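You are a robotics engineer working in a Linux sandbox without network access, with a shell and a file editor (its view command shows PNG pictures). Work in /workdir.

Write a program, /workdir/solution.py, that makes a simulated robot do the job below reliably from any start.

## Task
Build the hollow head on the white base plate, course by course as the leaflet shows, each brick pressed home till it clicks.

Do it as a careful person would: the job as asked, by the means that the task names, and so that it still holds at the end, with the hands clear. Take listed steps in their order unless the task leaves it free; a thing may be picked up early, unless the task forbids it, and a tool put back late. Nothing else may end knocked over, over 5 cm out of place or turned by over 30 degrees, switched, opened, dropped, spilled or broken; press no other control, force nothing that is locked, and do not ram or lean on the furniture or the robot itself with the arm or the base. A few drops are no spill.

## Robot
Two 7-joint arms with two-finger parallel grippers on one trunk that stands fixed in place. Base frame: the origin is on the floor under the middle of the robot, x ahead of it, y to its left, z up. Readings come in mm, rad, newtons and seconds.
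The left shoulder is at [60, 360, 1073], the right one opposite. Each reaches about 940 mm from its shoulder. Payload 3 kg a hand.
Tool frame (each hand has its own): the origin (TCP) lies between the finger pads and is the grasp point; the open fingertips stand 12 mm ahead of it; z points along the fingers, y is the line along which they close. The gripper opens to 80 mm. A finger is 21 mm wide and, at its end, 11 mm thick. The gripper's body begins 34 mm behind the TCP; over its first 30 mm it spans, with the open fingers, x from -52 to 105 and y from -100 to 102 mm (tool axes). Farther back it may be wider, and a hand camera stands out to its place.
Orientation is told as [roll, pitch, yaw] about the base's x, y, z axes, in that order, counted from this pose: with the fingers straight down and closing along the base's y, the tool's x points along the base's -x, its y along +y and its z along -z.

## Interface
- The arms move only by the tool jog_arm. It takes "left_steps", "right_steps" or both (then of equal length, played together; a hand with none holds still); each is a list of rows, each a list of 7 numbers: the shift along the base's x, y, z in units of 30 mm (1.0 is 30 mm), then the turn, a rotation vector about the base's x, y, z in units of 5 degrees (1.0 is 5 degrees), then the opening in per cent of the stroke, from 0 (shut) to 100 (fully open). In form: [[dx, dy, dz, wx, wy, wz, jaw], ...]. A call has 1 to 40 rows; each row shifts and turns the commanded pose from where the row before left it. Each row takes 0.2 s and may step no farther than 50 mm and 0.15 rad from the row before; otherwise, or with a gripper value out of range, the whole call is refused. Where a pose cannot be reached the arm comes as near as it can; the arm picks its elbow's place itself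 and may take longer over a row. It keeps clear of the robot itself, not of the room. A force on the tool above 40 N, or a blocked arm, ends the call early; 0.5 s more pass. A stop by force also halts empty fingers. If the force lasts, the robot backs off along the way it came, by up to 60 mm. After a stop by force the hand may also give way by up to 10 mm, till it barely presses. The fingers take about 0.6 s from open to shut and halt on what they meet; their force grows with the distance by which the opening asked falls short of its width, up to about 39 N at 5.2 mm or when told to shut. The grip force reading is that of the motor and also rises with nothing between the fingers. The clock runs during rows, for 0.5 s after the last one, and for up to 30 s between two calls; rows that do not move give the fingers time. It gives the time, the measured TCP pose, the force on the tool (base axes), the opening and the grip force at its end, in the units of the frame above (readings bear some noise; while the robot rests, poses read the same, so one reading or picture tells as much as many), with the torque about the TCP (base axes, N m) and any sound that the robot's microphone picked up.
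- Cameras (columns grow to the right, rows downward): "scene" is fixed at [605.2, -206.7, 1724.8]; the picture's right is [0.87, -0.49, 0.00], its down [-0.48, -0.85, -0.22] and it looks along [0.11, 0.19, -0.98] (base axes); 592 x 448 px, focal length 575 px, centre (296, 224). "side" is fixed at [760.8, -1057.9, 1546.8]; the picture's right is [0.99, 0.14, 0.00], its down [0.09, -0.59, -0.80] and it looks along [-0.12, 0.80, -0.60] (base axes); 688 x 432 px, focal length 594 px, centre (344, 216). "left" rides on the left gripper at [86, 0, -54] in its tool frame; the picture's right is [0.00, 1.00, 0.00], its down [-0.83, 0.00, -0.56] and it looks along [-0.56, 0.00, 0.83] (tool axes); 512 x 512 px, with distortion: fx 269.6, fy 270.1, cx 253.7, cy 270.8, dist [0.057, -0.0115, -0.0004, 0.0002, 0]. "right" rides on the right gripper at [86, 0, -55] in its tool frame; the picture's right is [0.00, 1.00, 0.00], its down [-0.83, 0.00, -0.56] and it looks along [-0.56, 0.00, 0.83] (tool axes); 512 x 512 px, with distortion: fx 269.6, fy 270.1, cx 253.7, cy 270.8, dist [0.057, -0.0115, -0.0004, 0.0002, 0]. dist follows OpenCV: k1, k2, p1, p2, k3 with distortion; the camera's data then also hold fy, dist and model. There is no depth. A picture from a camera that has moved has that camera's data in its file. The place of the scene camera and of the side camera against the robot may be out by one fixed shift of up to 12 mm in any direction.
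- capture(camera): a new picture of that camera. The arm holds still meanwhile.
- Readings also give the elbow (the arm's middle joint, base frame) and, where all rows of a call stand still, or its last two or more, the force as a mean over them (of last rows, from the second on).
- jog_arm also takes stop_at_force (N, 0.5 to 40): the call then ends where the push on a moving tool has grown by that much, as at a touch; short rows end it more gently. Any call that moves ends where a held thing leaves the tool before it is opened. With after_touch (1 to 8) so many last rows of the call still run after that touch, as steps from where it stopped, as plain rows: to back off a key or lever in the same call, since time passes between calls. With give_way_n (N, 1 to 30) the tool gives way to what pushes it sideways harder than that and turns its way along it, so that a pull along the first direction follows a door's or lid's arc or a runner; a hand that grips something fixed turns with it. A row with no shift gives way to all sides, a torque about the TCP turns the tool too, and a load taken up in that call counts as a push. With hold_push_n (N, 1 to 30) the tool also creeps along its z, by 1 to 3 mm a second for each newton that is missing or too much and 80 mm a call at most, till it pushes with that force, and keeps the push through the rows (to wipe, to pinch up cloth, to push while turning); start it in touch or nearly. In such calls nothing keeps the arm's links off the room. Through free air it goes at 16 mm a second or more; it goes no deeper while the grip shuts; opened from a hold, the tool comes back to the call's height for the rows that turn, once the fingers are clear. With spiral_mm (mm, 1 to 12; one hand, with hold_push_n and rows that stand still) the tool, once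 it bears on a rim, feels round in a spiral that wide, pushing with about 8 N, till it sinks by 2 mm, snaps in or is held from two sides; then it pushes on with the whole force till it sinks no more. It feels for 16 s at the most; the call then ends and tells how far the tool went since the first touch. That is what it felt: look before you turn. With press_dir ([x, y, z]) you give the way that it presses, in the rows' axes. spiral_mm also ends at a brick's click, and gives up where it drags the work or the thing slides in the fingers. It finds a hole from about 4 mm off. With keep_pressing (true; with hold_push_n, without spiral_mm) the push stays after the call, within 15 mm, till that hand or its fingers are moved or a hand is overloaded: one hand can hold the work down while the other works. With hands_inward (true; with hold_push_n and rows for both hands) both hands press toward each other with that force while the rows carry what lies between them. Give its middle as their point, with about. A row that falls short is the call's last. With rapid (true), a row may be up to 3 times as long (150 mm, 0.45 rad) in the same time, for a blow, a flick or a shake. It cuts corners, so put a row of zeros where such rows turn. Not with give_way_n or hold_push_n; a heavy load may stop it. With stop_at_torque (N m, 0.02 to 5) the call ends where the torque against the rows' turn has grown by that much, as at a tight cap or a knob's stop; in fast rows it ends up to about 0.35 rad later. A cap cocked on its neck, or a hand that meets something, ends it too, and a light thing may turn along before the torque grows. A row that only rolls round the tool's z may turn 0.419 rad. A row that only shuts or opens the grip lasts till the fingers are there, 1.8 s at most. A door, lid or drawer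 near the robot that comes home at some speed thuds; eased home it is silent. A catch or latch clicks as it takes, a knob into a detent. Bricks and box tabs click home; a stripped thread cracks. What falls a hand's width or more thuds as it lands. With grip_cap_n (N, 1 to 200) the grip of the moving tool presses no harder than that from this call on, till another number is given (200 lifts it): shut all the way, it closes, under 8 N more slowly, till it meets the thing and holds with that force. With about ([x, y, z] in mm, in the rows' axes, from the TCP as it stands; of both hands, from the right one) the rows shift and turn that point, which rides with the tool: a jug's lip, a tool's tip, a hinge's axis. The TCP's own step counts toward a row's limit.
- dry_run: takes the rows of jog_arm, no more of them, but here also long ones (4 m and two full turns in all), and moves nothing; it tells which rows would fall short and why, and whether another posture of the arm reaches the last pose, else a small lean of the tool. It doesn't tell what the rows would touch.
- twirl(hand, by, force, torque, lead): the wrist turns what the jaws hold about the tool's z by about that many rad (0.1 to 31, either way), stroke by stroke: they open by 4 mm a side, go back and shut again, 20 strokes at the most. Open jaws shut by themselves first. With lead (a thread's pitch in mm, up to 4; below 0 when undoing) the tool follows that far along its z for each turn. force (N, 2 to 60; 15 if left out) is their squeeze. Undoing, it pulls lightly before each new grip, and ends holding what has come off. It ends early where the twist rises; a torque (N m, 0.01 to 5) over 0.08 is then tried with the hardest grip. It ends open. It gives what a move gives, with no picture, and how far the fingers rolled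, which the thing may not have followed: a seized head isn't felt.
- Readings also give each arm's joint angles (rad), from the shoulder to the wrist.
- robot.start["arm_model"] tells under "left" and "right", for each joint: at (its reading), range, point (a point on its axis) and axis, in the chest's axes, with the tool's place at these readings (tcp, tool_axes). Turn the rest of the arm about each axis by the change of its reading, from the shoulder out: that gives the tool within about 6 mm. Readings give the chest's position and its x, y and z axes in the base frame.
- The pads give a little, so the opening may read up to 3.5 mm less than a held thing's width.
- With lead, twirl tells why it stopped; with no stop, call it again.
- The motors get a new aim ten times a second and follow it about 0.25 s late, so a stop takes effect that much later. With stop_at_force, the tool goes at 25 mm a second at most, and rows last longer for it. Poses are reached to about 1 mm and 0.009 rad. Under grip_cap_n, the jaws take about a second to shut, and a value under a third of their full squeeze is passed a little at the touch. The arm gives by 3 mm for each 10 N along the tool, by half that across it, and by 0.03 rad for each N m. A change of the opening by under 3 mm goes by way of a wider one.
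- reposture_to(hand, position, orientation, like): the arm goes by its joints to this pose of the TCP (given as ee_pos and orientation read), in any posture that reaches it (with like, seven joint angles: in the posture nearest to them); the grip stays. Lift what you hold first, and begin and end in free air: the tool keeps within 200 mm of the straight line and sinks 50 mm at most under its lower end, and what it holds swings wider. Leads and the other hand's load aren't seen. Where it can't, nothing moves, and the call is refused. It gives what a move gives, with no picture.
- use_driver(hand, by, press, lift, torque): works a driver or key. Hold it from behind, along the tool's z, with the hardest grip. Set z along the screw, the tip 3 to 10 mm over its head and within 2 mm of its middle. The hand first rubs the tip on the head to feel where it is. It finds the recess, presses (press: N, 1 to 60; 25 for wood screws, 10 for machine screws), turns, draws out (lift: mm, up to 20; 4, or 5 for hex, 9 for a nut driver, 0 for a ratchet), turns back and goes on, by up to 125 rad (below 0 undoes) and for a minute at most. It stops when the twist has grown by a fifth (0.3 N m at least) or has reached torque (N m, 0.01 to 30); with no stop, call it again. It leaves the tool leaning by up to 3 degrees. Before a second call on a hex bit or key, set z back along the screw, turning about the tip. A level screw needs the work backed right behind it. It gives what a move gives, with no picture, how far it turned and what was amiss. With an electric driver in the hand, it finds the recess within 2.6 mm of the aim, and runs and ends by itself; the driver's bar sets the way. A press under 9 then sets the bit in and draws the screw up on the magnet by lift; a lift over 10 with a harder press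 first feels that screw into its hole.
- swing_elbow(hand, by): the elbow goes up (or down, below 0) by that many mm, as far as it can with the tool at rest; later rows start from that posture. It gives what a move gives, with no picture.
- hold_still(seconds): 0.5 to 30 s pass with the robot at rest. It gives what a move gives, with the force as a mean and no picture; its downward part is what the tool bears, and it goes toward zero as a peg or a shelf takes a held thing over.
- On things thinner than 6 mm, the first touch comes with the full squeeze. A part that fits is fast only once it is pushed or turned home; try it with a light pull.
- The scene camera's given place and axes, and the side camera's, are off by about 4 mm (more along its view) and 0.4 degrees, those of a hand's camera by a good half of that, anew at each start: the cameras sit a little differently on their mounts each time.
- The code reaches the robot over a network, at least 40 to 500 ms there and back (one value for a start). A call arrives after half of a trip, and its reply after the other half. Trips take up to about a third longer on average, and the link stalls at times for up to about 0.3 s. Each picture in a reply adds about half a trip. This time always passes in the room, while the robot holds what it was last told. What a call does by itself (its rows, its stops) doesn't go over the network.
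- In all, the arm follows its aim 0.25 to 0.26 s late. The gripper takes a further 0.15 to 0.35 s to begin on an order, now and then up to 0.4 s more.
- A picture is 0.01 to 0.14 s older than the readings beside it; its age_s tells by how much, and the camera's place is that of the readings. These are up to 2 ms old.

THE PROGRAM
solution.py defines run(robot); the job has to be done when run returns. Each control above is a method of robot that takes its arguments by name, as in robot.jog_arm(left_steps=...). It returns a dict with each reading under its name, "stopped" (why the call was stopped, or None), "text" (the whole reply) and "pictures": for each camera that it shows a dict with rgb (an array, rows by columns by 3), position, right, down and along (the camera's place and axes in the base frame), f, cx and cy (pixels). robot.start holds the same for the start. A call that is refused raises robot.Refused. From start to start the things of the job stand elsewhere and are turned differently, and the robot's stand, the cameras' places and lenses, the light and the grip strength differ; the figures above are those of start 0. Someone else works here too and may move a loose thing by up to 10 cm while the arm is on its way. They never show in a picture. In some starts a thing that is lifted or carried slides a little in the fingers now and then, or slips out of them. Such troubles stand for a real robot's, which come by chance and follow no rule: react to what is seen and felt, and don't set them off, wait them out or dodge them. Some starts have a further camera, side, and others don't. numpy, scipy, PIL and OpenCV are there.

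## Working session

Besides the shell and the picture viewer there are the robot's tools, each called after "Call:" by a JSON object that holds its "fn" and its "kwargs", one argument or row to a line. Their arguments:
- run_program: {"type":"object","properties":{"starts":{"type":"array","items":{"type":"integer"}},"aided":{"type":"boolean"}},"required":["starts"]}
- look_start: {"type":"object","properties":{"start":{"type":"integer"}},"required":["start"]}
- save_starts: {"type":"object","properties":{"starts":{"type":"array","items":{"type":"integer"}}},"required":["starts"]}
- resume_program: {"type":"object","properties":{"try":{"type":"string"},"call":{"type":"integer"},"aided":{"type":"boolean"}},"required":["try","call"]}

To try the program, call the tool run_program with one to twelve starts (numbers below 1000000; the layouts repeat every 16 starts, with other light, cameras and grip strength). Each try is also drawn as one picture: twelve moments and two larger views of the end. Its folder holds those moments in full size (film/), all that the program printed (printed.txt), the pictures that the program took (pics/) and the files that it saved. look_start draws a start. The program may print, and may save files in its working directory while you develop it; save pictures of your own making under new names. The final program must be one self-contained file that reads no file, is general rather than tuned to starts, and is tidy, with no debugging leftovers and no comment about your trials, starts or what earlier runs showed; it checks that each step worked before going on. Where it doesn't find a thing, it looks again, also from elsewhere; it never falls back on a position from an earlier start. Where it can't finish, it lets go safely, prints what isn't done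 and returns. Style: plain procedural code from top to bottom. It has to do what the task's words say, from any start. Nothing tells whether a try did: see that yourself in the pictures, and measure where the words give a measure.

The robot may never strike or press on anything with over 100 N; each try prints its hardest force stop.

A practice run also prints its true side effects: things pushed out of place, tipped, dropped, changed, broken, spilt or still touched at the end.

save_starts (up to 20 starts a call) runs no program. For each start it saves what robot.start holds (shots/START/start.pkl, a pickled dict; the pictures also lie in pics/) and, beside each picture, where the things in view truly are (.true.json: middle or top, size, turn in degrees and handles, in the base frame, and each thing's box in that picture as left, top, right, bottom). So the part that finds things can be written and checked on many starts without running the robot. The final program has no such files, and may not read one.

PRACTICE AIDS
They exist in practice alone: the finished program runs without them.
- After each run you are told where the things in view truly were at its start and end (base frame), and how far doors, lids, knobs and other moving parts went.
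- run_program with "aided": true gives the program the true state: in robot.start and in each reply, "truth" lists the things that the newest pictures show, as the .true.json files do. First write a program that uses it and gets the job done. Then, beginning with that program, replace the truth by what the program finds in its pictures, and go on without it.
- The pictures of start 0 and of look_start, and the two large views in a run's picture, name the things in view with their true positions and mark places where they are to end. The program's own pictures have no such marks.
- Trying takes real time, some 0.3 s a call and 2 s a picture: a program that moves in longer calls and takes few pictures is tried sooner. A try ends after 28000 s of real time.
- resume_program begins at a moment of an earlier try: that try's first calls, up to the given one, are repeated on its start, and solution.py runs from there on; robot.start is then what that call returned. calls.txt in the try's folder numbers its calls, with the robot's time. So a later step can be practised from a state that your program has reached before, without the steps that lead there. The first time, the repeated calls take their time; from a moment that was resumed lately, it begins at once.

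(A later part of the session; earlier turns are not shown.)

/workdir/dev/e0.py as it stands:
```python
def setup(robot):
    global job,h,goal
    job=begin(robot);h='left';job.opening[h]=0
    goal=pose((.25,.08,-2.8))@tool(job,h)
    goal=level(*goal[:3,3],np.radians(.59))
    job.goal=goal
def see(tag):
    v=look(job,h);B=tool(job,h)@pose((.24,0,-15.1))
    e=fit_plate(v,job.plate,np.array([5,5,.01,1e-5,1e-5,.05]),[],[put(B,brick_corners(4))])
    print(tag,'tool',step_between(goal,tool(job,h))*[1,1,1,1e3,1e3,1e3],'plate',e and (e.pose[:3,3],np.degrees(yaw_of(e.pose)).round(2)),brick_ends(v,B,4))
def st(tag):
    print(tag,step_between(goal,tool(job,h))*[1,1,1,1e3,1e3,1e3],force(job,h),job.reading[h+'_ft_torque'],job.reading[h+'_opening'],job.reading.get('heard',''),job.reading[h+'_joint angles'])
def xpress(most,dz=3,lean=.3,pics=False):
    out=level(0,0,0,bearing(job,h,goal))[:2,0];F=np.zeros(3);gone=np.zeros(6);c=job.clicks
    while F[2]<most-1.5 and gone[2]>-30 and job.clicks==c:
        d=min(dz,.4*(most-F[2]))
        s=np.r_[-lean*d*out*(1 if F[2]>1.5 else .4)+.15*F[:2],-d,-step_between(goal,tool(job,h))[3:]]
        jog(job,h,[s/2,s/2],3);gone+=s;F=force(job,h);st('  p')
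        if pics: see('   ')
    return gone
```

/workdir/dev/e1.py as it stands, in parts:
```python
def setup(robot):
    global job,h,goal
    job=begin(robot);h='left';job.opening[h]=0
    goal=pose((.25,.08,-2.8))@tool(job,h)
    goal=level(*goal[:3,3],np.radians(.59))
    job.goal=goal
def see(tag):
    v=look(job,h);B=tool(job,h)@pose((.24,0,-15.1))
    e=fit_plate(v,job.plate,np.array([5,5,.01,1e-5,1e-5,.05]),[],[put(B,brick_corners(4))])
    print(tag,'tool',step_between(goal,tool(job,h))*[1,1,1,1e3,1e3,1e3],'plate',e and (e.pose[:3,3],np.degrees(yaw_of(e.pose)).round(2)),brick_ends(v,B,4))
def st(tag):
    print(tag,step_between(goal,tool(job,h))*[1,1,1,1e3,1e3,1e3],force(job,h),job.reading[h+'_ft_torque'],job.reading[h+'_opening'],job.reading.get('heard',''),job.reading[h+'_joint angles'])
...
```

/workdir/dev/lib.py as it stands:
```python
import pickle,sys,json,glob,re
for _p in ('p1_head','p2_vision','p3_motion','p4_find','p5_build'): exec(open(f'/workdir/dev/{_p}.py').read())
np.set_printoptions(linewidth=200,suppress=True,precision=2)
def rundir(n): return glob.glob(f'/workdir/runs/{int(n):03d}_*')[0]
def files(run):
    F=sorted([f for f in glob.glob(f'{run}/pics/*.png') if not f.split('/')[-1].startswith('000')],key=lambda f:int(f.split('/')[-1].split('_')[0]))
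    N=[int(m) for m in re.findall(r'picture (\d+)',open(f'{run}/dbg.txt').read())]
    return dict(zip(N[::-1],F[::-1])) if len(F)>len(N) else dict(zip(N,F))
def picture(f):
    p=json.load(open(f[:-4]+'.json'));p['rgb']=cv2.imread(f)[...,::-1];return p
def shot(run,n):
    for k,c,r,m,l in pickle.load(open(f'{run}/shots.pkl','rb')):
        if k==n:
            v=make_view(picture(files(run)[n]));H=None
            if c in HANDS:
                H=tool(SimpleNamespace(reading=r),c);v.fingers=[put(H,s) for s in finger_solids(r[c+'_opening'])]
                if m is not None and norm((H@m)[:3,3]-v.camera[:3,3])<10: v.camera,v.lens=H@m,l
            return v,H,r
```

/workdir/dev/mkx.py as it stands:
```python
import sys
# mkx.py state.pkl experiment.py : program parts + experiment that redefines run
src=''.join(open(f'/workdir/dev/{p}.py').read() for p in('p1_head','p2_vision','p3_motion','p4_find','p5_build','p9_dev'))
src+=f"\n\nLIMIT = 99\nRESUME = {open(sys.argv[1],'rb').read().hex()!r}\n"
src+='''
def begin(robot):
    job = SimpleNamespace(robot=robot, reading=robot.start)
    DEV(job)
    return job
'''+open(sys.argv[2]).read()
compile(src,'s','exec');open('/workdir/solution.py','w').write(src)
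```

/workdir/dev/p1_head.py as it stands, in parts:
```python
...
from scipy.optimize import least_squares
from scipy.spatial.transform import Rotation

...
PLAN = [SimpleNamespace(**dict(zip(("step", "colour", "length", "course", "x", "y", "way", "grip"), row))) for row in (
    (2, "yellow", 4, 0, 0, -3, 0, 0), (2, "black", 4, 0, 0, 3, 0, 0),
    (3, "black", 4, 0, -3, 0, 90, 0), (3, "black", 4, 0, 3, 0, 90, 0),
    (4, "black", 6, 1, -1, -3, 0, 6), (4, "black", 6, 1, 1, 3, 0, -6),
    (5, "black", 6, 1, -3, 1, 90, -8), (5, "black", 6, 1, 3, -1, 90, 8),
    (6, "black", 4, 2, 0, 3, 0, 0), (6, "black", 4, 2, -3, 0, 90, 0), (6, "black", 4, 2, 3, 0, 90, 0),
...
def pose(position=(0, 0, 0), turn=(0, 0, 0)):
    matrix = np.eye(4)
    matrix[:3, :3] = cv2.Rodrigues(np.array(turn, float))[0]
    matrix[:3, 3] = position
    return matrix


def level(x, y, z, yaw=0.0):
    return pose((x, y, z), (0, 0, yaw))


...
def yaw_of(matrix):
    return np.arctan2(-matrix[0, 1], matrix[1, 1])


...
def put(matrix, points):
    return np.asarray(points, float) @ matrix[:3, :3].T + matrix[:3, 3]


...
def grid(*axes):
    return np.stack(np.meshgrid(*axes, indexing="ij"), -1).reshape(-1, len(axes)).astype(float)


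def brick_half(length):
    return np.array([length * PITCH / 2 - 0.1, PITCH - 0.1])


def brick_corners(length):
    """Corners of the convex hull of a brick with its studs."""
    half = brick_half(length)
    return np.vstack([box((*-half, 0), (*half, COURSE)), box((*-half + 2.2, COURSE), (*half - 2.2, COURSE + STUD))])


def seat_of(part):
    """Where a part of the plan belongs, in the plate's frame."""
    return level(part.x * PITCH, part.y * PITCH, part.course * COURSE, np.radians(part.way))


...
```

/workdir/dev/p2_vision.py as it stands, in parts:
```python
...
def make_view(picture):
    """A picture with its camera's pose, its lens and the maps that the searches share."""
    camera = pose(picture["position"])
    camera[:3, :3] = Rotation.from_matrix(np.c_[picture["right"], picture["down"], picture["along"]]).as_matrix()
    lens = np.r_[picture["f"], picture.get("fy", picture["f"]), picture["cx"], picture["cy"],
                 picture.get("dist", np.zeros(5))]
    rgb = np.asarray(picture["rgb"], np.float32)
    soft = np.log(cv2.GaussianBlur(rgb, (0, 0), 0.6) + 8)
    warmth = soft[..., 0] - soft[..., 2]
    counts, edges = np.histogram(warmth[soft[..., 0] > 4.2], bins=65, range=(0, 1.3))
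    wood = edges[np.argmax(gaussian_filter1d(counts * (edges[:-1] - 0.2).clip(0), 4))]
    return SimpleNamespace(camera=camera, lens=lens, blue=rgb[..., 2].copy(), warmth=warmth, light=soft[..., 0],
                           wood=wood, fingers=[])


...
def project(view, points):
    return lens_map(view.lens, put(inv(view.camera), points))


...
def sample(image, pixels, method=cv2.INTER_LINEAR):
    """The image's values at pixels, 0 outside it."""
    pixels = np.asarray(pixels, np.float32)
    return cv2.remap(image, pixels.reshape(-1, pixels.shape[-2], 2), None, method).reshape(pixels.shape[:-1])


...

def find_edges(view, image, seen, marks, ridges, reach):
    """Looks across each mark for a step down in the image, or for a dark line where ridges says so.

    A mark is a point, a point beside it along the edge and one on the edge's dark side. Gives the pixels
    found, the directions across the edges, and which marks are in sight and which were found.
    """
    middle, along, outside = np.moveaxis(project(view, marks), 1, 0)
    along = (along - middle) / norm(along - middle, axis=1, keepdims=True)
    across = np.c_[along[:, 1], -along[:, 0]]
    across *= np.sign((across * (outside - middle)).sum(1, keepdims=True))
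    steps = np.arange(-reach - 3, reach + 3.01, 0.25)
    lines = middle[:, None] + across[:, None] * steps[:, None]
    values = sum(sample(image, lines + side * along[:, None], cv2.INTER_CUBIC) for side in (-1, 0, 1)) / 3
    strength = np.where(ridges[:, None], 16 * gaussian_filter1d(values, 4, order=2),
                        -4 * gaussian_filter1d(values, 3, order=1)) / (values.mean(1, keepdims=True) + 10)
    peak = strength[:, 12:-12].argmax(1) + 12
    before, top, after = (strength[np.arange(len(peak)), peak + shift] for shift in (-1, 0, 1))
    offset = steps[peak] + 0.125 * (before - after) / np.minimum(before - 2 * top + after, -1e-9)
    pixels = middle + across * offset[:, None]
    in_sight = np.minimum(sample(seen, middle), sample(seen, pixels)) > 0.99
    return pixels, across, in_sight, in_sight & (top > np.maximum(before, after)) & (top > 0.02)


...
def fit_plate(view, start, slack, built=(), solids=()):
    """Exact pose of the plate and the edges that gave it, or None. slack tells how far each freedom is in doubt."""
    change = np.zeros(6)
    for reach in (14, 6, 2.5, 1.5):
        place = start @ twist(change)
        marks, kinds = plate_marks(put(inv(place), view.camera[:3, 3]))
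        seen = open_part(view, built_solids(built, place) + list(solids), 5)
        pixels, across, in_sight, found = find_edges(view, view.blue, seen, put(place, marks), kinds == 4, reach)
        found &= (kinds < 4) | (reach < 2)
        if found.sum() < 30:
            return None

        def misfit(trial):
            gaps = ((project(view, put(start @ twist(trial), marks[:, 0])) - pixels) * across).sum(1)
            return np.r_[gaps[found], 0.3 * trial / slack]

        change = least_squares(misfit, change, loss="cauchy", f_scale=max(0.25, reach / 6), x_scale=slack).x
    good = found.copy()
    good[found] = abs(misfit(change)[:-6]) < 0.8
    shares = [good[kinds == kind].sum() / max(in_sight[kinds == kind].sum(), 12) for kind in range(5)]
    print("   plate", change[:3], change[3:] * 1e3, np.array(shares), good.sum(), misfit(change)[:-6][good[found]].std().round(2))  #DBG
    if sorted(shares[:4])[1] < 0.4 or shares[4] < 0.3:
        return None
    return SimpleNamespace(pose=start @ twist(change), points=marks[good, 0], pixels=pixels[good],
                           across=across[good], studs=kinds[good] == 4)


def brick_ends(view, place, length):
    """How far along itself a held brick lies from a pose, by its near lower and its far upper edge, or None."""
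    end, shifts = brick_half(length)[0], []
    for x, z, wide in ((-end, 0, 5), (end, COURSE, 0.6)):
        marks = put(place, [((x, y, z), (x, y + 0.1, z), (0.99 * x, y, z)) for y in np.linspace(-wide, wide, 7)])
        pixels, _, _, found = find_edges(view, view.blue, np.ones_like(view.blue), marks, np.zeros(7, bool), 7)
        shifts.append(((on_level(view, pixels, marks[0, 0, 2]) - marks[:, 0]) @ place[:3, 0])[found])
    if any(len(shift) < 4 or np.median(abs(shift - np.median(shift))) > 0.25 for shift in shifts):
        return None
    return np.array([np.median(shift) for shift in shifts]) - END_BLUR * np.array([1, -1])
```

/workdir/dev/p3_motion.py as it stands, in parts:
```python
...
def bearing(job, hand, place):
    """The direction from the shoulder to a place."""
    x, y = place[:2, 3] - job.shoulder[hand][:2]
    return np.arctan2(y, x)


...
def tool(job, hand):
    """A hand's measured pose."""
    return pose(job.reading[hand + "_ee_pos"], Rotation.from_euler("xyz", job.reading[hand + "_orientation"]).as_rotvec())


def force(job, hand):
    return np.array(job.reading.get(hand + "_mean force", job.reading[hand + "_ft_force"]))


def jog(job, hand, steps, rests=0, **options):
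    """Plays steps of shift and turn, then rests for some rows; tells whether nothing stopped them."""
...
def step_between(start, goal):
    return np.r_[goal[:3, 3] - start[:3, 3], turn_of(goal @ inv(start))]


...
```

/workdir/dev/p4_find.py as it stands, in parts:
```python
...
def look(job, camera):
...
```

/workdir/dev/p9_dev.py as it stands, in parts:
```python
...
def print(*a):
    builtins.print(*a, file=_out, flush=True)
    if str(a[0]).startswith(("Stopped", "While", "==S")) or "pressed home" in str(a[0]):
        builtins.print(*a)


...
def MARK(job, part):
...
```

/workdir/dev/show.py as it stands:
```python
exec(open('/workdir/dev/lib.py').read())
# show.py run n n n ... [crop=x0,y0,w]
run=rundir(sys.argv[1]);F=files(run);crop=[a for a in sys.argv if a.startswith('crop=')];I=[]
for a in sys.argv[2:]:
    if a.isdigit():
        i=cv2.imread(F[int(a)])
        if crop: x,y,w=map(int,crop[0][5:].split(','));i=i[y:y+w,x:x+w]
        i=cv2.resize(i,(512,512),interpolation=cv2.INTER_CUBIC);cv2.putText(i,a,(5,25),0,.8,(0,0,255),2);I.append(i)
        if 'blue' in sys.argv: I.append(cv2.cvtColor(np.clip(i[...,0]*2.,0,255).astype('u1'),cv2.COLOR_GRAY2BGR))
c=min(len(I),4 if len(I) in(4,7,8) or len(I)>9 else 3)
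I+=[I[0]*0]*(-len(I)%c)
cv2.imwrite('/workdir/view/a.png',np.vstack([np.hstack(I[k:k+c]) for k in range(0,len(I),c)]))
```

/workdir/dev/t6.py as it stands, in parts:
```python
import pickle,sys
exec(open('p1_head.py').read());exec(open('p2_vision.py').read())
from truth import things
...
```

```bash
cd /workdir; grep -v "settled\|   plate \[" runs/013*/dbg.txt
```

```text
a [ 0.85 -0.98  2.9   3.    0.03 -1.3 ] [ 0.6 -0.2 -0.7] [0.0, -0.02, 0.03] 14.7  [0.487, 0.745, 0.037, 1.838, -0.052, 0.562, 0.569]
  picture 2 left
start tool [ 0.85 -0.98  2.9   3.    0.03 -1.3 ] plate (array([610.89,  65.1 , 743.4 ]), np.float64(0.57)) None
  p [ 1.05 -0.68  1.4  -5.04  3.95 -1.29] [-0.45 -0.21  2.08] [-0.01, 0.04, -0.01] 14.7  [0.478, 0.749, 0.045, 1.834, -0.045, 0.56, 0.56]
  picture 4 left
    tool [ 1.05 -0.68  1.4  -5.04  3.95 -1.29] plate (array([611.15,  65.02, 743.46]), np.float64(0.42)) [-2.02  0.34]
  p [ 0.95 -0.68  1.3   0.03 -3.   -1.3 ] [-0.34 -0.46  8.43] [0.03, 0.05, -0.01] 14.7  [0.487, 0.749, 0.038, 1.838, -0.052, 0.553, 0.569]
  picture 6 left
    tool [ 0.95 -0.68  1.3   0.03 -3.   -1.3 ] plate (array([611.18,  65.1 , 743.45]), np.float64(0.4)) [-1.87  0.28]
  p [ 0.95 -0.78  1.2   2.02 -1.98  3.7 ] [-0.83  0.19 13.41] [0.0, -0.04, -0.14] 14.7  [0.489, 0.749, 0.037, 1.834, -0.052, 0.559, 0.574]
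  picture 8 left
    tool [ 0.95 -0.78  1.2   2.02 -1.98  3.7 ] plate (array([611.15,  65.02, 743.43]), np.float64(0.37)) [-1.83  0.28]
  p [ 1.05 -0.68  1.1  -4.   -0.05  3.7 ] [ 0.17  1.04 18.57] [-0.04, -0.04, -0.09] 14.7  [0.482, 0.75, 0.042, 1.834, -0.047, 0.557, 0.565]
  picture 10 left
    tool [ 1.05 -0.68  1.1  -4.   -0.05  3.7 ] plate (array([611.18,  65.04, 743.41]), np.float64(0.46)) [-1.83  0.27]
  p [ 0.65 -0.88 -0.1  -3.96 -5.03 -3.31] [ 2.11 -0.15 19.64] [0.02, -0.01, 0.12] 14.7  [0.483, 0.75, 0.04, 1.838, -0.051, 0.548, 0.564]
  picture 12 left
    tool [ 0.65 -0.88 -0.1  -3.96 -5.03 -3.31] plate (array([610.88,  64.85, 743.2 ]), np.float64(0.44)) [-0.03  0.13]
   ! None click
  p [ 0.65 -0.98 -0.2   2.02 -1.98 -1.3 ] [ 1.8   0.33 25.2 ] [0.03, 0.05, 0.01] 14.7 click [0.487, 0.752, 0.038, 1.833, -0.052, 0.557, 0.567]
  picture 14 left
    tool [ 0.65 -0.98 -0.2   2.02 -1.98 -1.3 ] plate (array([610.8 ,  64.85, 743.26]), np.float64(0.44)) [0.02 0.36]
eased [ 0.85 -0.88  1.8   2.    0.02 -1.3 ] [ 0.05  0.19 -0.14] [0.0, 0.0, 0.03] 14.7  [0.487, 0.747, 0.038, 1.834, -0.051, 0.562, 0.567]
  picture 16 left
eased tool [ 0.85 -0.88  1.8   2.    0.02 -1.3 ] plate (array([610.99,  64.92, 745.16]), np.float64(0.45)) [0.01 0.43]
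  picture 18 left
open tool [ 0.95 -0.88  1.9   2.    0.02 -1.3 ] plate (array([611.11,  64.91, 743.39]), np.float64(0.44)) [-2.37 -2.75]
  picture 20 left
up tool [ 0.35 -0.28 32.    2.    0.02 -1.3 ] plate (array([610.93,  65.18, 743.64]), np.float64(0.41)) None
```

```bash
cd /workdir/dev; cat e0.py - > e1.py <<'EOF'
def run(robot):
    setup(robot);cmd=np.zeros(3);P=job.plate.copy()
    steps=[(0,0,0),(0,0,2)]+[(.3,0,0)]*5+[(0,.3,0)]*5+[(-.3,0,0)]*5+[(0,-.3,0)]*5+[(0,0,-.5)]*5+[(0,0,10),(0,0,-10),(5,0,0),(-5,0,0),(0,5,0),(0,-5,0)]
    for s in steps:
        jog(job,h,[np.r_[s,0,0,0]],1);cmd+=s
        v=look(job,h);T=tool(job,h);B=T@pose((.24,0,-15.1))
        e=fit_plate(v,job.plate,np.array([5,5,5,.02,.02,.05]),[],[put(B,brick_corners(4))])
        true=P@inv(e.pose)@T
        f=lambda T:step_between(goal,T@pose((0,0,-15)))*[1,1,1,1e3,1e3,1e3]-np.r_[cmd-(0,0,15),0,0,0]
        print('cmd',cmd,'read-cmd',f(T),'seen-cmd',f(true),job.reading[h+'_joint angles'])
    MARK(job,None)
EOF
python3 mkx.py ../runs/008_start6/state0.pkl e1.py
```

```text
(no output)
```

Call:
{"fn": "resume_program", "kwargs": {
  "try": "008_start6",
  "call": 93
}}

```text
start 6: the program ran to its end; ended at 199 s after 66 calls; force stops 0; side effects: brickhead is still touched; picture: runs/014_start6/film.png
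truly, at the start (base frame, mm): white base plate middle [552.0, -12.0, 742.0], turned 1.0 degrees; black two-by-four brick middle [647.0, -246.0, 746.0], turned 56.0 degrees; yellow two-by-four brick middle [385.0, 182.0, 746.0], turned 166.0 degrees; black two-by-four brick middle [745.0, -191.0, 746.0], turned -1.0 degrees; black two-by-four brick middle [837.0, -224.0, 746.0], turned -129.0 degrees; black two-by-six brick middle [511.0, 155.0, 746.0], turned -119.0 degrees; black two-by-six brick middle [619.0, -182.0, 746.0], turned -47.0 degrees; black two-by-six brick middle [445.0, 158.0, 746.0], turned 33.0 degrees; black two-by-six brick middle [517.0, -171.0, 746.0], turned -44.0 degrees; black two-by-four brick middle [665.0, -121.0, 746.0], turned 16.0 degrees; black two-by-four brick middle [403.0, 3.0, 746.0], turned 112.0 degrees; black two-by-four brick middle [424.0, -62.0, 746.0], turned -20.0 degrees; yellow two-by-two brick middle [372.0, -29.0, 746.0], turned -41.0 degrees; black two-by-two brick middle [316.0, 36.0, 746.0], turned 154.0 degrees; yellow two-by-two brick middle [664.0, -50.0, 746.0], turned -11.0 degrees; black two-by-four brick middle [380.0, 68.0, 746.0], turned -49.0 degrees
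truly, at the end (base frame, mm): white base plate middle [611.0, 66.0, 742.0], turned 1.0 degrees; black two-by-four brick middle [647.0, -246.0, 746.0], turned 56.0 degrees; yellow two-by-four brick middle [610.0, 42.0, 751.0], turned -179.0 degrees; black two-by-four brick middle [745.0, -191.0, 746.0], turned -1.0 degrees; black two-by-four brick middle [837.0, -224.0, 746.0], turned -129.0 degrees; black two-by-six brick middle [619.0, -182.0, 746.0], turned -47.0 degrees; black two-by-six brick middle [445.0, 158.0, 746.0], turned 33.0 degrees; black two-by-six brick middle [517.0, -171.0, 746.0], turned -44.0 degrees; black two-by-four brick middle [665.0, -121.0, 746.0], turned 16.0 degrees; black two-by-four brick middle [403.0, 3.0, 746.0], turned 112.0 degrees; black two-by-four brick middle [424.0, -62.0, 746.0], turned -20.0 degrees; yellow two-by-two brick middle [372.0, -29.0, 746.0], turned -41.0 degrees; black two-by-two brick middle [316.0, 36.0, 746.0], turned 154.0 degrees; yellow two-by-two brick middle [664.0, -50.0, 746.0], turned -11.0 degrees; black two-by-four brick middle [380.0, 68.0, 746.0], turned -49.0 degrees; black two-by-four brick middle [272.0, 80.0, 746.0], turned 94.0 degrees
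```

```bash
cd /workdir; grep "^cmd" runs/014*/dbg.txt; sed -n 86,96p runs/008_start6/calls.txt | cut -c1-250
```

```text
cmd [0. 0. 0.] read-cmd [-0.25 -0.04  2.8   3.    0.03 -1.3 ] seen-cmd [-0.31  0.01  2.64  6.25 -0.8  -0.53] [0.487, 0.742, 0.037, 1.841, -0.052, 0.56, 0.569]
cmd [0. 0. 2.] read-cmd [ 0.05 -0.04  3.1   3.    0.03 -1.3 ] seen-cmd [-0.29 -0.    2.6   6.41 -0.47 -0.2 ] [0.487, 0.738, 0.038, 1.843, -0.052, 0.562, 0.569]
cmd [0.3 0.  2. ] read-cmd [-0.25 -0.04  3.1   3.    0.03 -1.3 ] seen-cmd [-0.61  0.    2.64  6.26 -0.64 -0.3 ] [0.487, 0.738, 0.038, 1.843, -0.052, 0.562, 0.569]
cmd [0.6 0.  2. ] read-cmd [ 0.15 -0.84  2.9   3.    0.03 -1.3 ] seen-cmd [-0.08 -0.59  2.59  6.38 -0.71 -0.23] [0.487, 0.74, 0.038, 1.84, -0.052, 0.565, 0.569]
cmd [0.9 0.  2. ] read-cmd [-0.15 -0.84  2.9   3.    0.03 -1.3 ] seen-cmd [-0.36 -0.57  2.65  6.27 -0.61 -0.41] [0.487, 0.74, 0.038, 1.84, -0.052, 0.565, 0.569]
cmd [1.2 0.  2. ] read-cmd [ 0.05 -0.04  2.9   3.    0.03 -1.3 ] seen-cmd [-0.04  0.24  2.7   5.97 -0.67 -0.29] [0.485, 0.74, 0.038, 1.838, -0.052, 0.565, 0.567]
cmd [1.5 0.  2. ] read-cmd [-0.25 -0.04  2.8   3.    0.03 -1.3 ] seen-cmd [-0.37  0.21  2.67  6.15 -0.65 -0.33] [0.485, 0.74, 0.038, 1.838, -0.052, 0.565, 0.567]
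cmd [1.5 0.3 2. ] read-cmd [-0.25 -0.34  2.8   3.    0.03 -1.3 ] seen-cmd [-0.37 -0.09  2.66  6.28 -0.56 -0.33] [0.485, 0.74, 0.038, 1.838, -0.052, 0.565, 0.567]
cmd [1.5 0.6 2. ] read-cmd [-0.35 -0.54  4.    3.    0.03 -1.3 ] seen-cmd [-0.41 -0.39  3.69  6.26 -0.68 -0.43] [0.485, 0.738, 0.038, 1.84, -0.052, 0.567, 0.567]
cmd [1.5 0.9 2. ] read-cmd [-0.35 -0.84  4.    3.    0.03 -1.3 ] seen-cmd [-0.39 -0.7   3.67  6.22 -0.78 -0.6 ] [0.485, 0.738, 0.038, 1.84, -0.052, 0.565, 0.567]
cmd [1.5 1.2 2. ] read-cmd [ 0.25 -0.24  3.2   3.    0.03 -1.3 ] seen-cmd [ 0.2  -0.19  2.65  6.32 -0.74 -0.51] [0.485, 0.74, 0.038, 1.838, -0.052, 0.565, 0.565]
cmd [1.5 1.5 2. ] read-cmd [-0.55  0.06  3.    3.    0.03 -1.3 ] seen-cmd [-0.62  0.1   2.77  5.97 -0.84 -0.43] [0.483, 0.738, 0.038, 1.843, -0.052, 0.564, 0.565]
cmd [1.2 1.5 2. ] read-cmd [-0.25 -0.24  4.2   3.    0.03 -1.3 ] seen-cmd [-0.38  0.08  3.75  6.17 -0.68 -0.56] [0.483, 0.737, 0.038, 1.843, -0.052, 0.564, 0.565]
cmd [0.9 1.5 2. ] read-cmd [-0.65  0.66  3.9   3.    0.03 -1.3 ] seen-cmd [-0.83  0.66  3.72  5.95 -0.76 -0.54] [0.483, 0.733, 0.038, 1.847, -0.052, 0.562, 0.565]
cmd [0.6 1.5 2. ] read-cmd [-0.55  0.46  2.8   3.    0.03 -1.3 ] seen-cmd [-0.53  0.65  2.63  5.97 -0.71 -0.51] [0.483, 0.737, 0.037, 1.847, -0.052, 0.56, 0.565]
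cmd [0.3 1.5 2. ] read-cmd [-0.15  0.46  4.    3.    0.03 -1.3 ] seen-cmd [-0.26  0.64  3.7   5.85 -0.67 -0.45] [0.483, 0.733, 0.038, 1.847, -0.052, 0.562, 0.565]
cmd [-0.   1.5  2. ] read-cmd [ 0.25  0.46  2.8   3.    0.03 -1.3 ] seen-cmd [ 0.02  0.65  2.63  6.1  -0.55 -0.43] [0.483, 0.737, 0.037, 1.847, -0.052, 0.56, 0.565]
cmd [-0.   1.2  2. ] read-cmd [ 0.25  0.76  2.9   3.    0.03 -1.3 ] seen-cmd [ 0.02  0.95  2.64  6.14 -0.65 -0.44] [0.483, 0.737, 0.037, 1.847, -0.052, 0.56, 0.565]
cmd [-0.   0.9  2. ] read-cmd [ 0.35 -0.14  2.9   3.    0.03 -1.3 ] seen-cmd [ 0.26 -0.15  2.6   6.24 -0.68 -0.35] [0.485, 0.738, 0.038, 1.843, -0.052, 0.562, 0.567]
cmd [-0.   0.6  2. ] read-cmd [ 0.35  0.16  2.9   3.    0.03 -1.3 ] seen-cmd [ 0.26  0.14  2.63  6.31 -0.76 -0.35] [0.485, 0.738, 0.038, 1.843, -0.052, 0.562, 0.567]
cmd [-0.   0.3  2. ] read-cmd [-0.15 -0.44  2.9   3.    0.03 -1.3 ] seen-cmd [-0.31 -0.37  2.62  6.48 -0.57 -0.18] [0.487, 0.738, 0.038, 1.843, -0.052, 0.562, 0.569]
cmd [-0. -0.  2.] read-cmd [-0.05 -0.14  2.9   3.    0.03 -1.3 ] seen-cmd [-0.3  -0.08  2.63  6.42 -0.58 -0.09] [0.487, 0.738, 0.038, 1.843, -0.052, 0.562, 0.569]
cmd [-0.  -0.   1.5] read-cmd [-0.05 -0.14  3.4   3.    0.03 -1.3 ] seen-cmd [-0.3  -0.07  3.12  6.44 -0.5  -0.14] [0.487, 0.738, 0.038, 1.843, -0.052, 0.562, 0.569]
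cmd [-0. -0.  1.] read-cmd [-0.05 -0.04  3.1   3.    0.03 -1.3 ] seen-cmd [-0.31 -0.09  2.62  6.21 -0.58 -0.62] [0.487, 0.74, 0.037, 1.841, -0.052, 0.562, 0.569]
cmd [-0.  -0.   0.5] read-cmd [-0.05 -0.04  3.6   3.    0.03 -1.3 ] seen-cmd [-0.3  -0.08  3.14  6.31 -0.52 -0.42] [0.487, 0.74, 0.037, 1.841, -0.052, 0.562, 0.569]
cmd [-0. -0.  0.] read-cmd [-0.25 -0.24  3.1   3.    0.03 -1.3 ] seen-cmd [-0.27 -0.06  2.61  6.39 -0.75 -0.48] [0.487, 0.742, 0.037, 1.841, -0.052, 0.56, 0.569]
cmd [-0.  -0.  -0.5] read-cmd [-0.25 -0.24  3.6   3.    0.03 -1.3 ] seen-cmd [-0.28 -0.08  3.14  6.34 -0.78 -0.38] [0.487, 0.742, 0.037, 1.841, -0.052, 0.56, 0.569]
cmd [-0.  -0.   9.5] read-cmd [ 0.05 -0.34  3.7   3.    0.03 -1.3 ] seen-cmd [-0.08 -0.35  3.25  6.42 -0.65 -0.3 ] [0.487, 0.721, 0.038, 1.848, -0.052, 0.574, 0.567]
cmd [-0.  -0.  -0.5] read-cmd [-0.15  0.76  3.4   3.    0.03 -1.3 ] seen-cmd [-0.19  0.93  3.1   6.14 -0.71 -0.44] [0.487, 0.742, 0.037, 1.843, -0.052, 0.559, 0.567]
cmd [ 5.  -0.  -0.5] read-cmd [ 0.05 -0.24  2.5   3.    0.03 -1.3 ] seen-cmd [-0.15 -0.15  2.31  6.   -0.56 -0.53] [0.483, 0.754, 0.037, 1.82, -0.052, 0.569, 0.564]
cmd [ 0.  -0.  -0.5] read-cmd [ 0.98  0.07  2.6   3.02 -1.97 -1.29] seen-cmd [ 0.8   0.18  2.49  6.14 -0.84 -0.57] [0.487, 0.745, 0.037, 1.838, -0.052, 0.56, 0.567]
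cmd [ 0.   5.  -0.5] read-cmd [-0.35  0.16  2.5   3.    0.03 -1.3 ] seen-cmd [-0.41  0.33  2.26  5.46 -0.6  -0.9 ] [0.48, 0.738, 0.037, 1.852, -0.052, 0.553, 0.56]
cmd [ 0.   0.  -0.5] read-cmd [-0.09  0.77  2.6  -3.03  2.97 -1.29] seen-cmd [-0.24  0.66  2.33 -0.38  3.81 -0.09] [0.48, 0.744, 0.044, 1.841, -0.045, 0.559, 0.559]
86 147.9 s jog_arm
87 148.0 s capture
88 149.5 s jog_arm
89 152.3 s jog_arm
90 153.3 s jog_arm
91 154.2 s jog_arm
92 155.2 s jog_arm
93 156.2 s jog_arm
94 157.8 s jog_arm
95 159.3 s jog_arm
96 160.9 s jog_arm
```

```bash
cd /workdir/dev; sed -i 's/goal=pose((.25,.08,-2.8))@tool(job,h)/goal=pose((610.8,41.45,758.2))/' e0.py; cat e0.py - > e1.py <<'EOF'
def run(robot):
    setup(robot);st('a');see('start')
    out=level(0,0,0,bearing(job,h,goal))[:2,0]
    t=job.reading['t']
    jog(job,h,[],5,hold_push_n=30,spiral_mm=2,press_dir=[*(-.28*out),-1]);st('spiral');print(job.reading['t']-t,job.reading['text'][:900])
    see('after')
    MARK(job,None)
EOF
python3 mkx.py ../runs/008_start6/state0.pkl e1.py
```

```text
(no output)
```

Call:
{"fn": "resume_program", "kwargs": {
  "try": "008_start6",
  "call": 93
}}

```text
start 6: the program ran to its end; ended at 173 s after 3 calls; force stops 0; side effects: brickhead is still touched; picture: runs/015_start6/film.png
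truly, at the start (base frame, mm): white base plate middle [552.0, -12.0, 742.0], turned 1.0 degrees; black two-by-four brick middle [647.0, -246.0, 746.0], turned 56.0 degrees; yellow two-by-four brick middle [385.0, 182.0, 746.0], turned 166.0 degrees; black two-by-four brick middle [745.0, -191.0, 746.0], turned -1.0 degrees; black two-by-four brick middle [837.0, -224.0, 746.0], turned -129.0 degrees; black two-by-six brick middle [511.0, 155.0, 746.0], turned -119.0 degrees; black two-by-six brick middle [619.0, -182.0, 746.0], turned -47.0 degrees; black two-by-six brick middle [445.0, 158.0, 746.0], turned 33.0 degrees; black two-by-six brick middle [517.0, -171.0, 746.0], turned -44.0 degrees; black two-by-four brick middle [665.0, -121.0, 746.0], turned 16.0 degrees; black two-by-four brick middle [403.0, 3.0, 746.0], turned 112.0 degrees; black two-by-four brick middle [424.0, -62.0, 746.0], turned -20.0 degrees; yellow two-by-two brick middle [372.0, -29.0, 746.0], turned -41.0 degrees; black two-by-two brick middle [316.0, 36.0, 746.0], turned 154.0 degrees; yellow two-by-two brick middle [664.0, -50.0, 746.0], turned -11.0 degrees; black two-by-four brick middle [380.0, 68.0, 746.0], turned -49.0 degrees
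truly, at the end (base frame, mm): white base plate middle [612.0, 64.0, 742.0], turned 0.0 degrees; black two-by-four brick middle [647.0, -246.0, 746.0], turned 56.0 degrees; yellow two-by-four brick middle [611.0, 42.0, 750.0], turned -179.0 degrees; black two-by-four brick middle [745.0, -191.0, 746.0], turned -1.0 degrees; black two-by-four brick middle [837.0, -224.0, 746.0], turned -129.0 degrees; black two-by-six brick middle [619.0, -182.0, 746.0], turned -47.0 degrees; black two-by-six brick middle [445.0, 158.0, 746.0], turned 33.0 degrees; black two-by-six brick middle [517.0, -171.0, 746.0], turned -44.0 degrees; black two-by-four brick middle [665.0, -121.0, 746.0], turned 16.0 degrees; black two-by-four brick middle [403.0, 3.0, 746.0], turned 112.0 degrees; black two-by-four brick middle [424.0, -62.0, 746.0], turned -20.0 degrees; yellow two-by-two brick middle [372.0, -29.0, 746.0], turned -41.0 degrees; black two-by-two brick middle [316.0, 36.0, 746.0], turned 154.0 degrees; yellow two-by-two brick middle [664.0, -50.0, 746.0], turned -11.0 degrees; black two-by-four brick middle [380.0, 68.0, 746.0], turned -49.0 degrees; black two-by-four brick middle [272.0, 80.0, 746.0], turned 94.0 degrees
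```

```bash
cd /workdir; cat runs/015*/dbg.txt runs/015*/printed.txt
```

```text
a [-0.8   0.45  2.8   3.    0.03 -1.3 ] [0.3 0.3 0.6] [0.02, 0.01, 0.03] 14.7  [0.487, 0.742, 0.037, 1.841, -0.052, 0.56, 0.569]
  picture 1 left
   plate [ 0.18 -0.05  0.  ] [-0.    0.    0.25] [1.  1.  1.  0.5 1. ] 420 0.27
start tool [-0.8   0.45  2.8   3.    0.03 -1.3 ] plate (array([610.64,  65.45, 743.21]), np.float64(0.59)) None
spiral [ 0.8   0.45  1.5  -3.   -0.03 -2.3 ] [-0.07  0.09  8.21] [0.01, -0.07, 0.04] 14.7  [0.482, 0.747, 0.04, 1.838, -0.047, 0.555, 0.56]
17.5 t: 172.8
left_ee_pos: [611.6, 41.9, 759.7]
left_orientation: [-0.003, 0.0, 0.008]
left_ft_force: [1.0, 0.8, 9.6]
left_mean force: [-0.07, 0.09, 8.21]
left_ft_torque: [0.01, -0.07, 0.04]
left_opening: 14.7
left_grip_force: 36.8
left_joint angles: [0.482, 0.747, 0.04, 1.838, -0.047, 0.555, 0.56]
left_elbow: [300.8, 229.0, 1248.0]
right_ee_pos: [342.6, -490.4, 1110.9]
right_orientation: [0.0, 0.004, 0.002]
right_ft_force: [-0.3, 1.0, 0.3]
right_mean force: [0.04, 0.03, 0.03]
right_ft_torque: [0.0, 0.02, 0.0]
right_opening: 80.0
right_grip_force: 0.0
right_joint angles: [-0.983, -0.885, 0.445, 2.651, 0.347, 1.34, -0.773]
right_elbow: [-19.9, -175.0, 1327.6]
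left joints allow a turn about the tool's z of: [4.712, -2.094]
the left tool went since the first touch: [1.6, 0.2, 0.0]
chest position: [-0.4, 0.0, 1073.0]
chest axes: [[1.0, 0.0, 0.0002], [0.0, 1.0, -0.0001], [-0.0002, 0.0001, 1.0]]
  picture 3 left
   plate [ 2.16 -1.5   0.07] [-0.    0.   -4.87] [1.   1.   0.98 0.5  1.  ] 414 0.24
after tool [ 0.8   0.45  1.5  -3.   -0.03 -2.3 ] plate (array([612.63,  64.02, 743.28]), np.float64(0.29)) None
```

```bash
cd /workdir/dev; cat >> e0.py <<'EOF'
HELD=pose((.1,-.2,-15.1))
def rel():
    v=look(job,h);T=tool(job,h);B=T@HELD
    e=fit_plate(v,job.plate,np.array([5,5,5,.02,.02,.05]),[],[put(B,brick_corners(4))])
    job.plate=level(*e.pose[:2,3],job.plate[2,3],yaw_of(e.pose))
    return step_between(e.pose@seat_of(PLAN[0]),B)
K=np.array([1,1,1,1e3,1e3,1e3])
EOF
cat e0.py - > e1.py <<'EOF'
def run(robot):
    setup(robot);rng=np.random.default_rng(1)
    out=level(0,0,0,bearing(job,h,goal))[:2,0]
    for k in range(45):
        a=rel();t=rng.uniform(-.4,.4,2)
        jog(job,h,[np.r_[.8*(t-a[:2]),.8*(2.7-a[2]),0,0,-.8*a[5]]],1)
        a=rel()
        s=np.r_[-.25*out,-2.2,0,0,0]
        jog(job,h,[s/2]*2,3)
        b=rel()
        print('probe',a*K,b*K,force(job,h),job.plate[:2,3],tool(job,h)[2,3]-goal[2,3])
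        jog(job,h,[-s/2]*2,1)
    MARK(job,None)
EOF
python3 mkx.py ../runs/008_start6/state0.pkl e1.py
```

```text
(no output)
```

Call:
{"fn": "resume_program", "kwargs": {
  "try": "008_start6",
  "call": 93
}}

```text
start 6: the program crashed; ended at 209 s after 69 calls; force stops 0; side effects: brickhead is still touched; picture: runs/016_start6/film.png
truly, at the start (base frame, mm): white base plate middle [552.0, -12.0, 742.0], turned 1.0 degrees; black two-by-four brick middle [647.0, -246.0, 746.0], turned 56.0 degrees; yellow two-by-four brick middle [385.0, 182.0, 746.0], turned 166.0 degrees; black two-by-four brick middle [745.0, -191.0, 746.0], turned -1.0 degrees; black two-by-four brick middle [837.0, -224.0, 746.0], turned -129.0 degrees; black two-by-six brick middle [511.0, 155.0, 746.0], turned -119.0 degrees; black two-by-six brick middle [619.0, -182.0, 746.0], turned -47.0 degrees; black two-by-six brick middle [445.0, 158.0, 746.0], turned 33.0 degrees; black two-by-six brick middle [517.0, -171.0, 746.0], turned -44.0 degrees; black two-by-four brick middle [665.0, -121.0, 746.0], turned 16.0 degrees; black two-by-four brick middle [403.0, 3.0, 746.0], turned 112.0 degrees; black two-by-four brick middle [424.0, -62.0, 746.0], turned -20.0 degrees; yellow two-by-two brick middle [372.0, -29.0, 746.0], turned -41.0 degrees; black two-by-two brick middle [316.0, 36.0, 746.0], turned 154.0 degrees; yellow two-by-two brick middle [664.0, -50.0, 746.0], turned -11.0 degrees; black two-by-four brick middle [380.0, 68.0, 746.0], turned -49.0 degrees
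truly, at the end (base frame, mm): white base plate middle [608.0, 66.0, 748.0], turned -1.0 degrees; black two-by-four brick middle [647.0, -246.0, 746.0], turned 56.0 degrees; yellow two-by-four brick middle [608.0, 42.0, 755.0], turned 179.0 degrees; black two-by-four brick middle [745.0, -191.0, 746.0], turned -1.0 degrees; black two-by-four brick middle [837.0, -224.0, 746.0], turned -129.0 degrees; black two-by-six brick middle [619.0, -182.0, 746.0], turned -47.0 degrees; black two-by-six brick middle [445.0, 158.0, 746.0], turned 33.0 degrees; black two-by-six brick middle [517.0, -171.0, 746.0], turned -44.0 degrees; black two-by-four brick middle [665.0, -121.0, 746.0], turned 16.0 degrees; black two-by-four brick middle [403.0, 3.0, 746.0], turned 112.0 degrees; black two-by-four brick middle [424.0, -62.0, 746.0], turned -20.0 degrees; yellow two-by-two brick middle [372.0, -29.0, 746.0], turned -41.0 degrees; black two-by-two brick middle [316.0, 36.0, 746.0], turned 154.0 degrees; yellow two-by-two brick middle [664.0, -50.0, 746.0], turned -11.0 degrees; black two-by-four brick middle [380.0, 68.0, 746.0], turned -49.0 degrees; black two-by-four brick middle [272.0, 80.0, 746.0], turned 94.0 degrees
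Traceback (most recent call last):
  File "solution.py", line 1157, in run
    a=rel()
  File "solution.py", line 1148, in rel
    job.plate=level(*e.pose[:2,3],job.plate[2,3],yaw_of(e.pose))
                     ^^^^^^
AttributeError: 'NoneType' object has no attribute 'pose'
```

```bash
cd /workdir; grep ^probe runs/016*/dbg.txt; cat runs/016*/printed.txt
```

```text
probe [-0.66  0.32  2.51  6.26 -0.63 -0.16] [ 0.05  1.11  1.26  5.39 -0.17 -0.67] [0.09 0.63 2.65] [610.72  64.71] 1.5
probe [ 0.07 -0.23  2.98  5.99 -0.52 -0.38] [-0.69 -0.33  1.19  6.3  -0.39  1.35] [-0.15 -0.02  0.13] [610.61  65.58] 1.599999999999909
probe [ 0.11 -0.92  3.1   6.28 -0.48  1.54] [ 0.68 -0.49  1.22  6.07 -0.19  1.63] [ 0.32 -0.56  1.94] [610.75  65.81] 1.6999999999999318
probe [-0.19 -0.31  2.32  6.54 -0.59  2.02] [ 0.13 -0.01  0.92  6.13 -0.33  3.12] [0.38 0.11 0.3 ] [610.33  65.86] 1.2999999999999545
probe [ 0.12 -0.    0.95  6.28 -0.53  3.07] [ 0.12  0.23  2.77  6.17 -0.89  3.52] [-0.16 -0.23  0.01] [609.84  64.82] 3.199999999999932
probe [ 0.13  0.25  3.7  -0.93  4.5  -4.9 ] [ 0.11 -0.02  1.02 -0.96  4.39  3.12] [-0.01  0.3   0.2 ] [609.99  64.77] 1.6999999999999318
probe [ 0.02  0.07  2.48 11.74  4.48  3.07] [ 0.89 -0.44  1.26 -0.66  4.1  10.91] [-0.23  0.35  1.53] [609.43  65.19] 1.599999999999909
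probe [ 0.12  0.12  3.24 -0.79  4.35  2.4 ] [-0.58  0.55  1.29 -0.62  4.02  2.4 ] [ 0.04 -0.07  0.88] [609.2  65.5] 1.599999999999909
probe [ 0.24  0.04  2.46 -0.5   4.45  2.64] [-0.3   0.4   1.29 -0.83  3.75  2.3 ] [-0.15  0.33  0.82] [609.33  65.45] 1.6999999999999318
probe [ 0.05  0.13  3.18 -0.53  4.4   2.25] [ 0.12 -0.03  0.85 -0.8   4.71  3.21] [-0.43 -0.14 -0.19] [608.5   64.68] 1.1999999999999318
probe [ 0.11 -0.02  0.86 -0.74  4.5   3.16] [ 0.13 -0.02  0.85 -0.44  4.55  3.22] [ 0.04  0.23 -0.18] [608.77  64.72] 3.0
Traceback (most recent call last):
  File "solution.py", line 1157, in run
    a=rel()
  File "solution.py", line 1148, in rel
    job.plate=level(*e.pose[:2,3],job.plate[2,3],yaw_of(e.pose))
                     ^^^^^^
AttributeError: 'NoneType' object has no attribute 'pose'
```

```bash
cd /workdir/dev; python3 - <<'EOF'
s=open('p2_vision.py').read()
i=s.index('def brick_ends')
s=s[:i]+'''def near_end(view, place, length):
    """How far along itself a held brick lies from a pose, by the lower edge of its near end, or None."""
    shifts = np.arange(3.5, -3.5, -0.04)
    points = grid(shifts - brick_half(length)[0], np.linspace(-5, 5, 21), [0]).reshape(len(shifts), -1, 3)
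    colours = np.median(sample(view.rgb, project(view, put(place, points)), cv2.INTER_CUBIC), axis=1)
    slope = norm(gaussian_filter1d(colours, 8, axis=0, order=1, mode="nearest"), axis=1) / 0.04
    peaks = find_peaks(slope, height=max(0.5 * slope.max(), 8))[0]
    return shifts[peaks[0]] if len(peaks) else None


'''
s=s.replace('''    return SimpleNamespace(camera=camera, lens=lens, blue=rgb[..., 2].copy(), warmth=warmth, light=soft[..., 0],
                           wood=wood, fingers=[])''','''    return SimpleNamespace(camera=camera, lens=lens, rgb=rgb, warmth=warmth, light=soft[..., 0], wood=wood, fingers=[])''')
s=s.replace('''    return cv2.remap(image, pixels.reshape(-1, pixels.shape[-2], 2), None, method).reshape(pixels.shape[:-1])''','''    values = cv2.remap(image, pixels.reshape(-1, pixels.shape[-2], 2), None, method)
    return values.reshape(pixels.shape[:-1] + image.shape[2:])''')
s=s.replace('def find_edges(view, image, seen, marks, ridges, reach):','def find_edges(view, seen, marks, ridges, reach):')
s=s.replace('Looks across each mark for a step down in the image,','Looks across each mark for a step down in the blue,')
s=s.replace('sum(sample(image, lines + side * along[:, None], cv2.INTER_CUBIC) for side in (-1, 0, 1)) / 3','sum(sample(view.rgb, lines + side * along[:, None], cv2.INTER_CUBIC)[..., 2] for side in (-1, 0, 1)) / 3')
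s=s.replace('find_edges(view, view.blue, seen,','find_edges(view, seen,')
open('p2_vision.py','w').write(s)
s=open('p1_head.py').read()
s=s.replace('from scipy.spatial','from scipy.signal import find_peaks\nfrom scipy.spatial')
open('p1_head.py','w').write(s)
EOF
cat > u2.py <<'EOF'
exec(open('/workdir/dev/lib.py').read())
run=rundir(8)
for ns,held in(((57,59),(-.92,-15.8)),((73,75),(.2,-15.7)),((87,105),(.08,-15.1)),((133,135,153),(.56,-16))):
  for n in ns:
    v,H,r=shot(run,n);print(n,held,near_end(v,H@pose((held[0],0,held[1])),4))
run=rundir(13)
for n in range(2,17,2):
    v,H,r=shot(run,n);print(n,near_end(v,H@pose((.08,0,-15.1)),4))
EOF
python3 u2.py; ls ../runs/007*; grep -n "ends\|picture\|gripped" ../runs/007*/dbg.txt | tail -30
```

```text
57 (-0.92, -15.8) 0.4599999999999973
59 (-0.92, -15.8) 1.0199999999999978
73 (0.2, -15.7) 0.059999999999996945
75 (0.2, -15.7) 0.29999999999999716
87 (0.08, -15.1) 0.3399999999999972
105 (0.08, -15.1) 0.7399999999999975
133 (0.56, -16) 0.2599999999999971
135 (0.56, -16) 0.41999999999999726
153 (0.56, -16) 1.219999999999998
2 2.7799999999999994
4 -1.9000000000000048
6 -1.5400000000000045
8 -1.6200000000000045
10 -1.7000000000000046
12 0.5399999999999974
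14 0.5399999999999974
16 0.5399999999999974
calls.txt
dbg.txt
film
film.png
pics
printed.txt
shots.pkl
solution.py
state0.pkl
66:  picture 65 right
67:  ends [ 0.14 -4.82]
68:  picture 67 right
70:  plate [552.06 -11.96] 0.69 ends now [3.08 1.64] [0.6  4.12]
71:  picture 69 right
73:  plate [552.   -12.01] 0.68 ends now [2.61 1.54] [0.13 4.02]
75:  picture 75 right
78:  gripped 14.6 37.4 [ -0.25   0.05 -15.56]
79:  picture 79 right
80:  ends [ 0.23 -4.85]
81:  picture 81 right
83:  plate [552.12 -12.13] 0.64 ends now [3.05 1.66] [0.51 4.2 ]
84:  picture 83 right
86:  plate [552.11 -12.23] 0.75 ends now [2.85 1.51] [0.31 4.04]
88:  picture 89 right
91:  gripped 14.6 36.7 [ -0.14  -0.19 -15.06]
92:  picture 93 right
93:  ends [ 0.34 -1.36]
94:  picture 95 right
96:  plate [552.07 -12.35] 0.66 ends now [ 1.18 -0.05] [0.34 0.8 ]
97:  picture 97 right
99:  plate [552.18 -11.93] 0.73 ends now [ 0.83 -0.09] [-0.02  0.76]
101:  picture 103 right
104:  gripped 14.8 37.3 [ -0.81  -0.24 -15.46]
105:  picture 107 right
106:  ends [-0.01 -4.92]
107:  picture 109 right
109:  plate [552.01 -12.26] 0.72 ends now [2.92 1.76] [0.46 4.22]
110:  picture 111 right
112:  plate [552.06 -12.13] 0.69 ends now None None
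```

```bash
cd /workdir/dev; python3 show.py 13 2 4 12 18 crop=205,290,100; cp ../view/a.png ../view/b.png; python3 show.py 13 4 18 20
```

```text
(no output)
```

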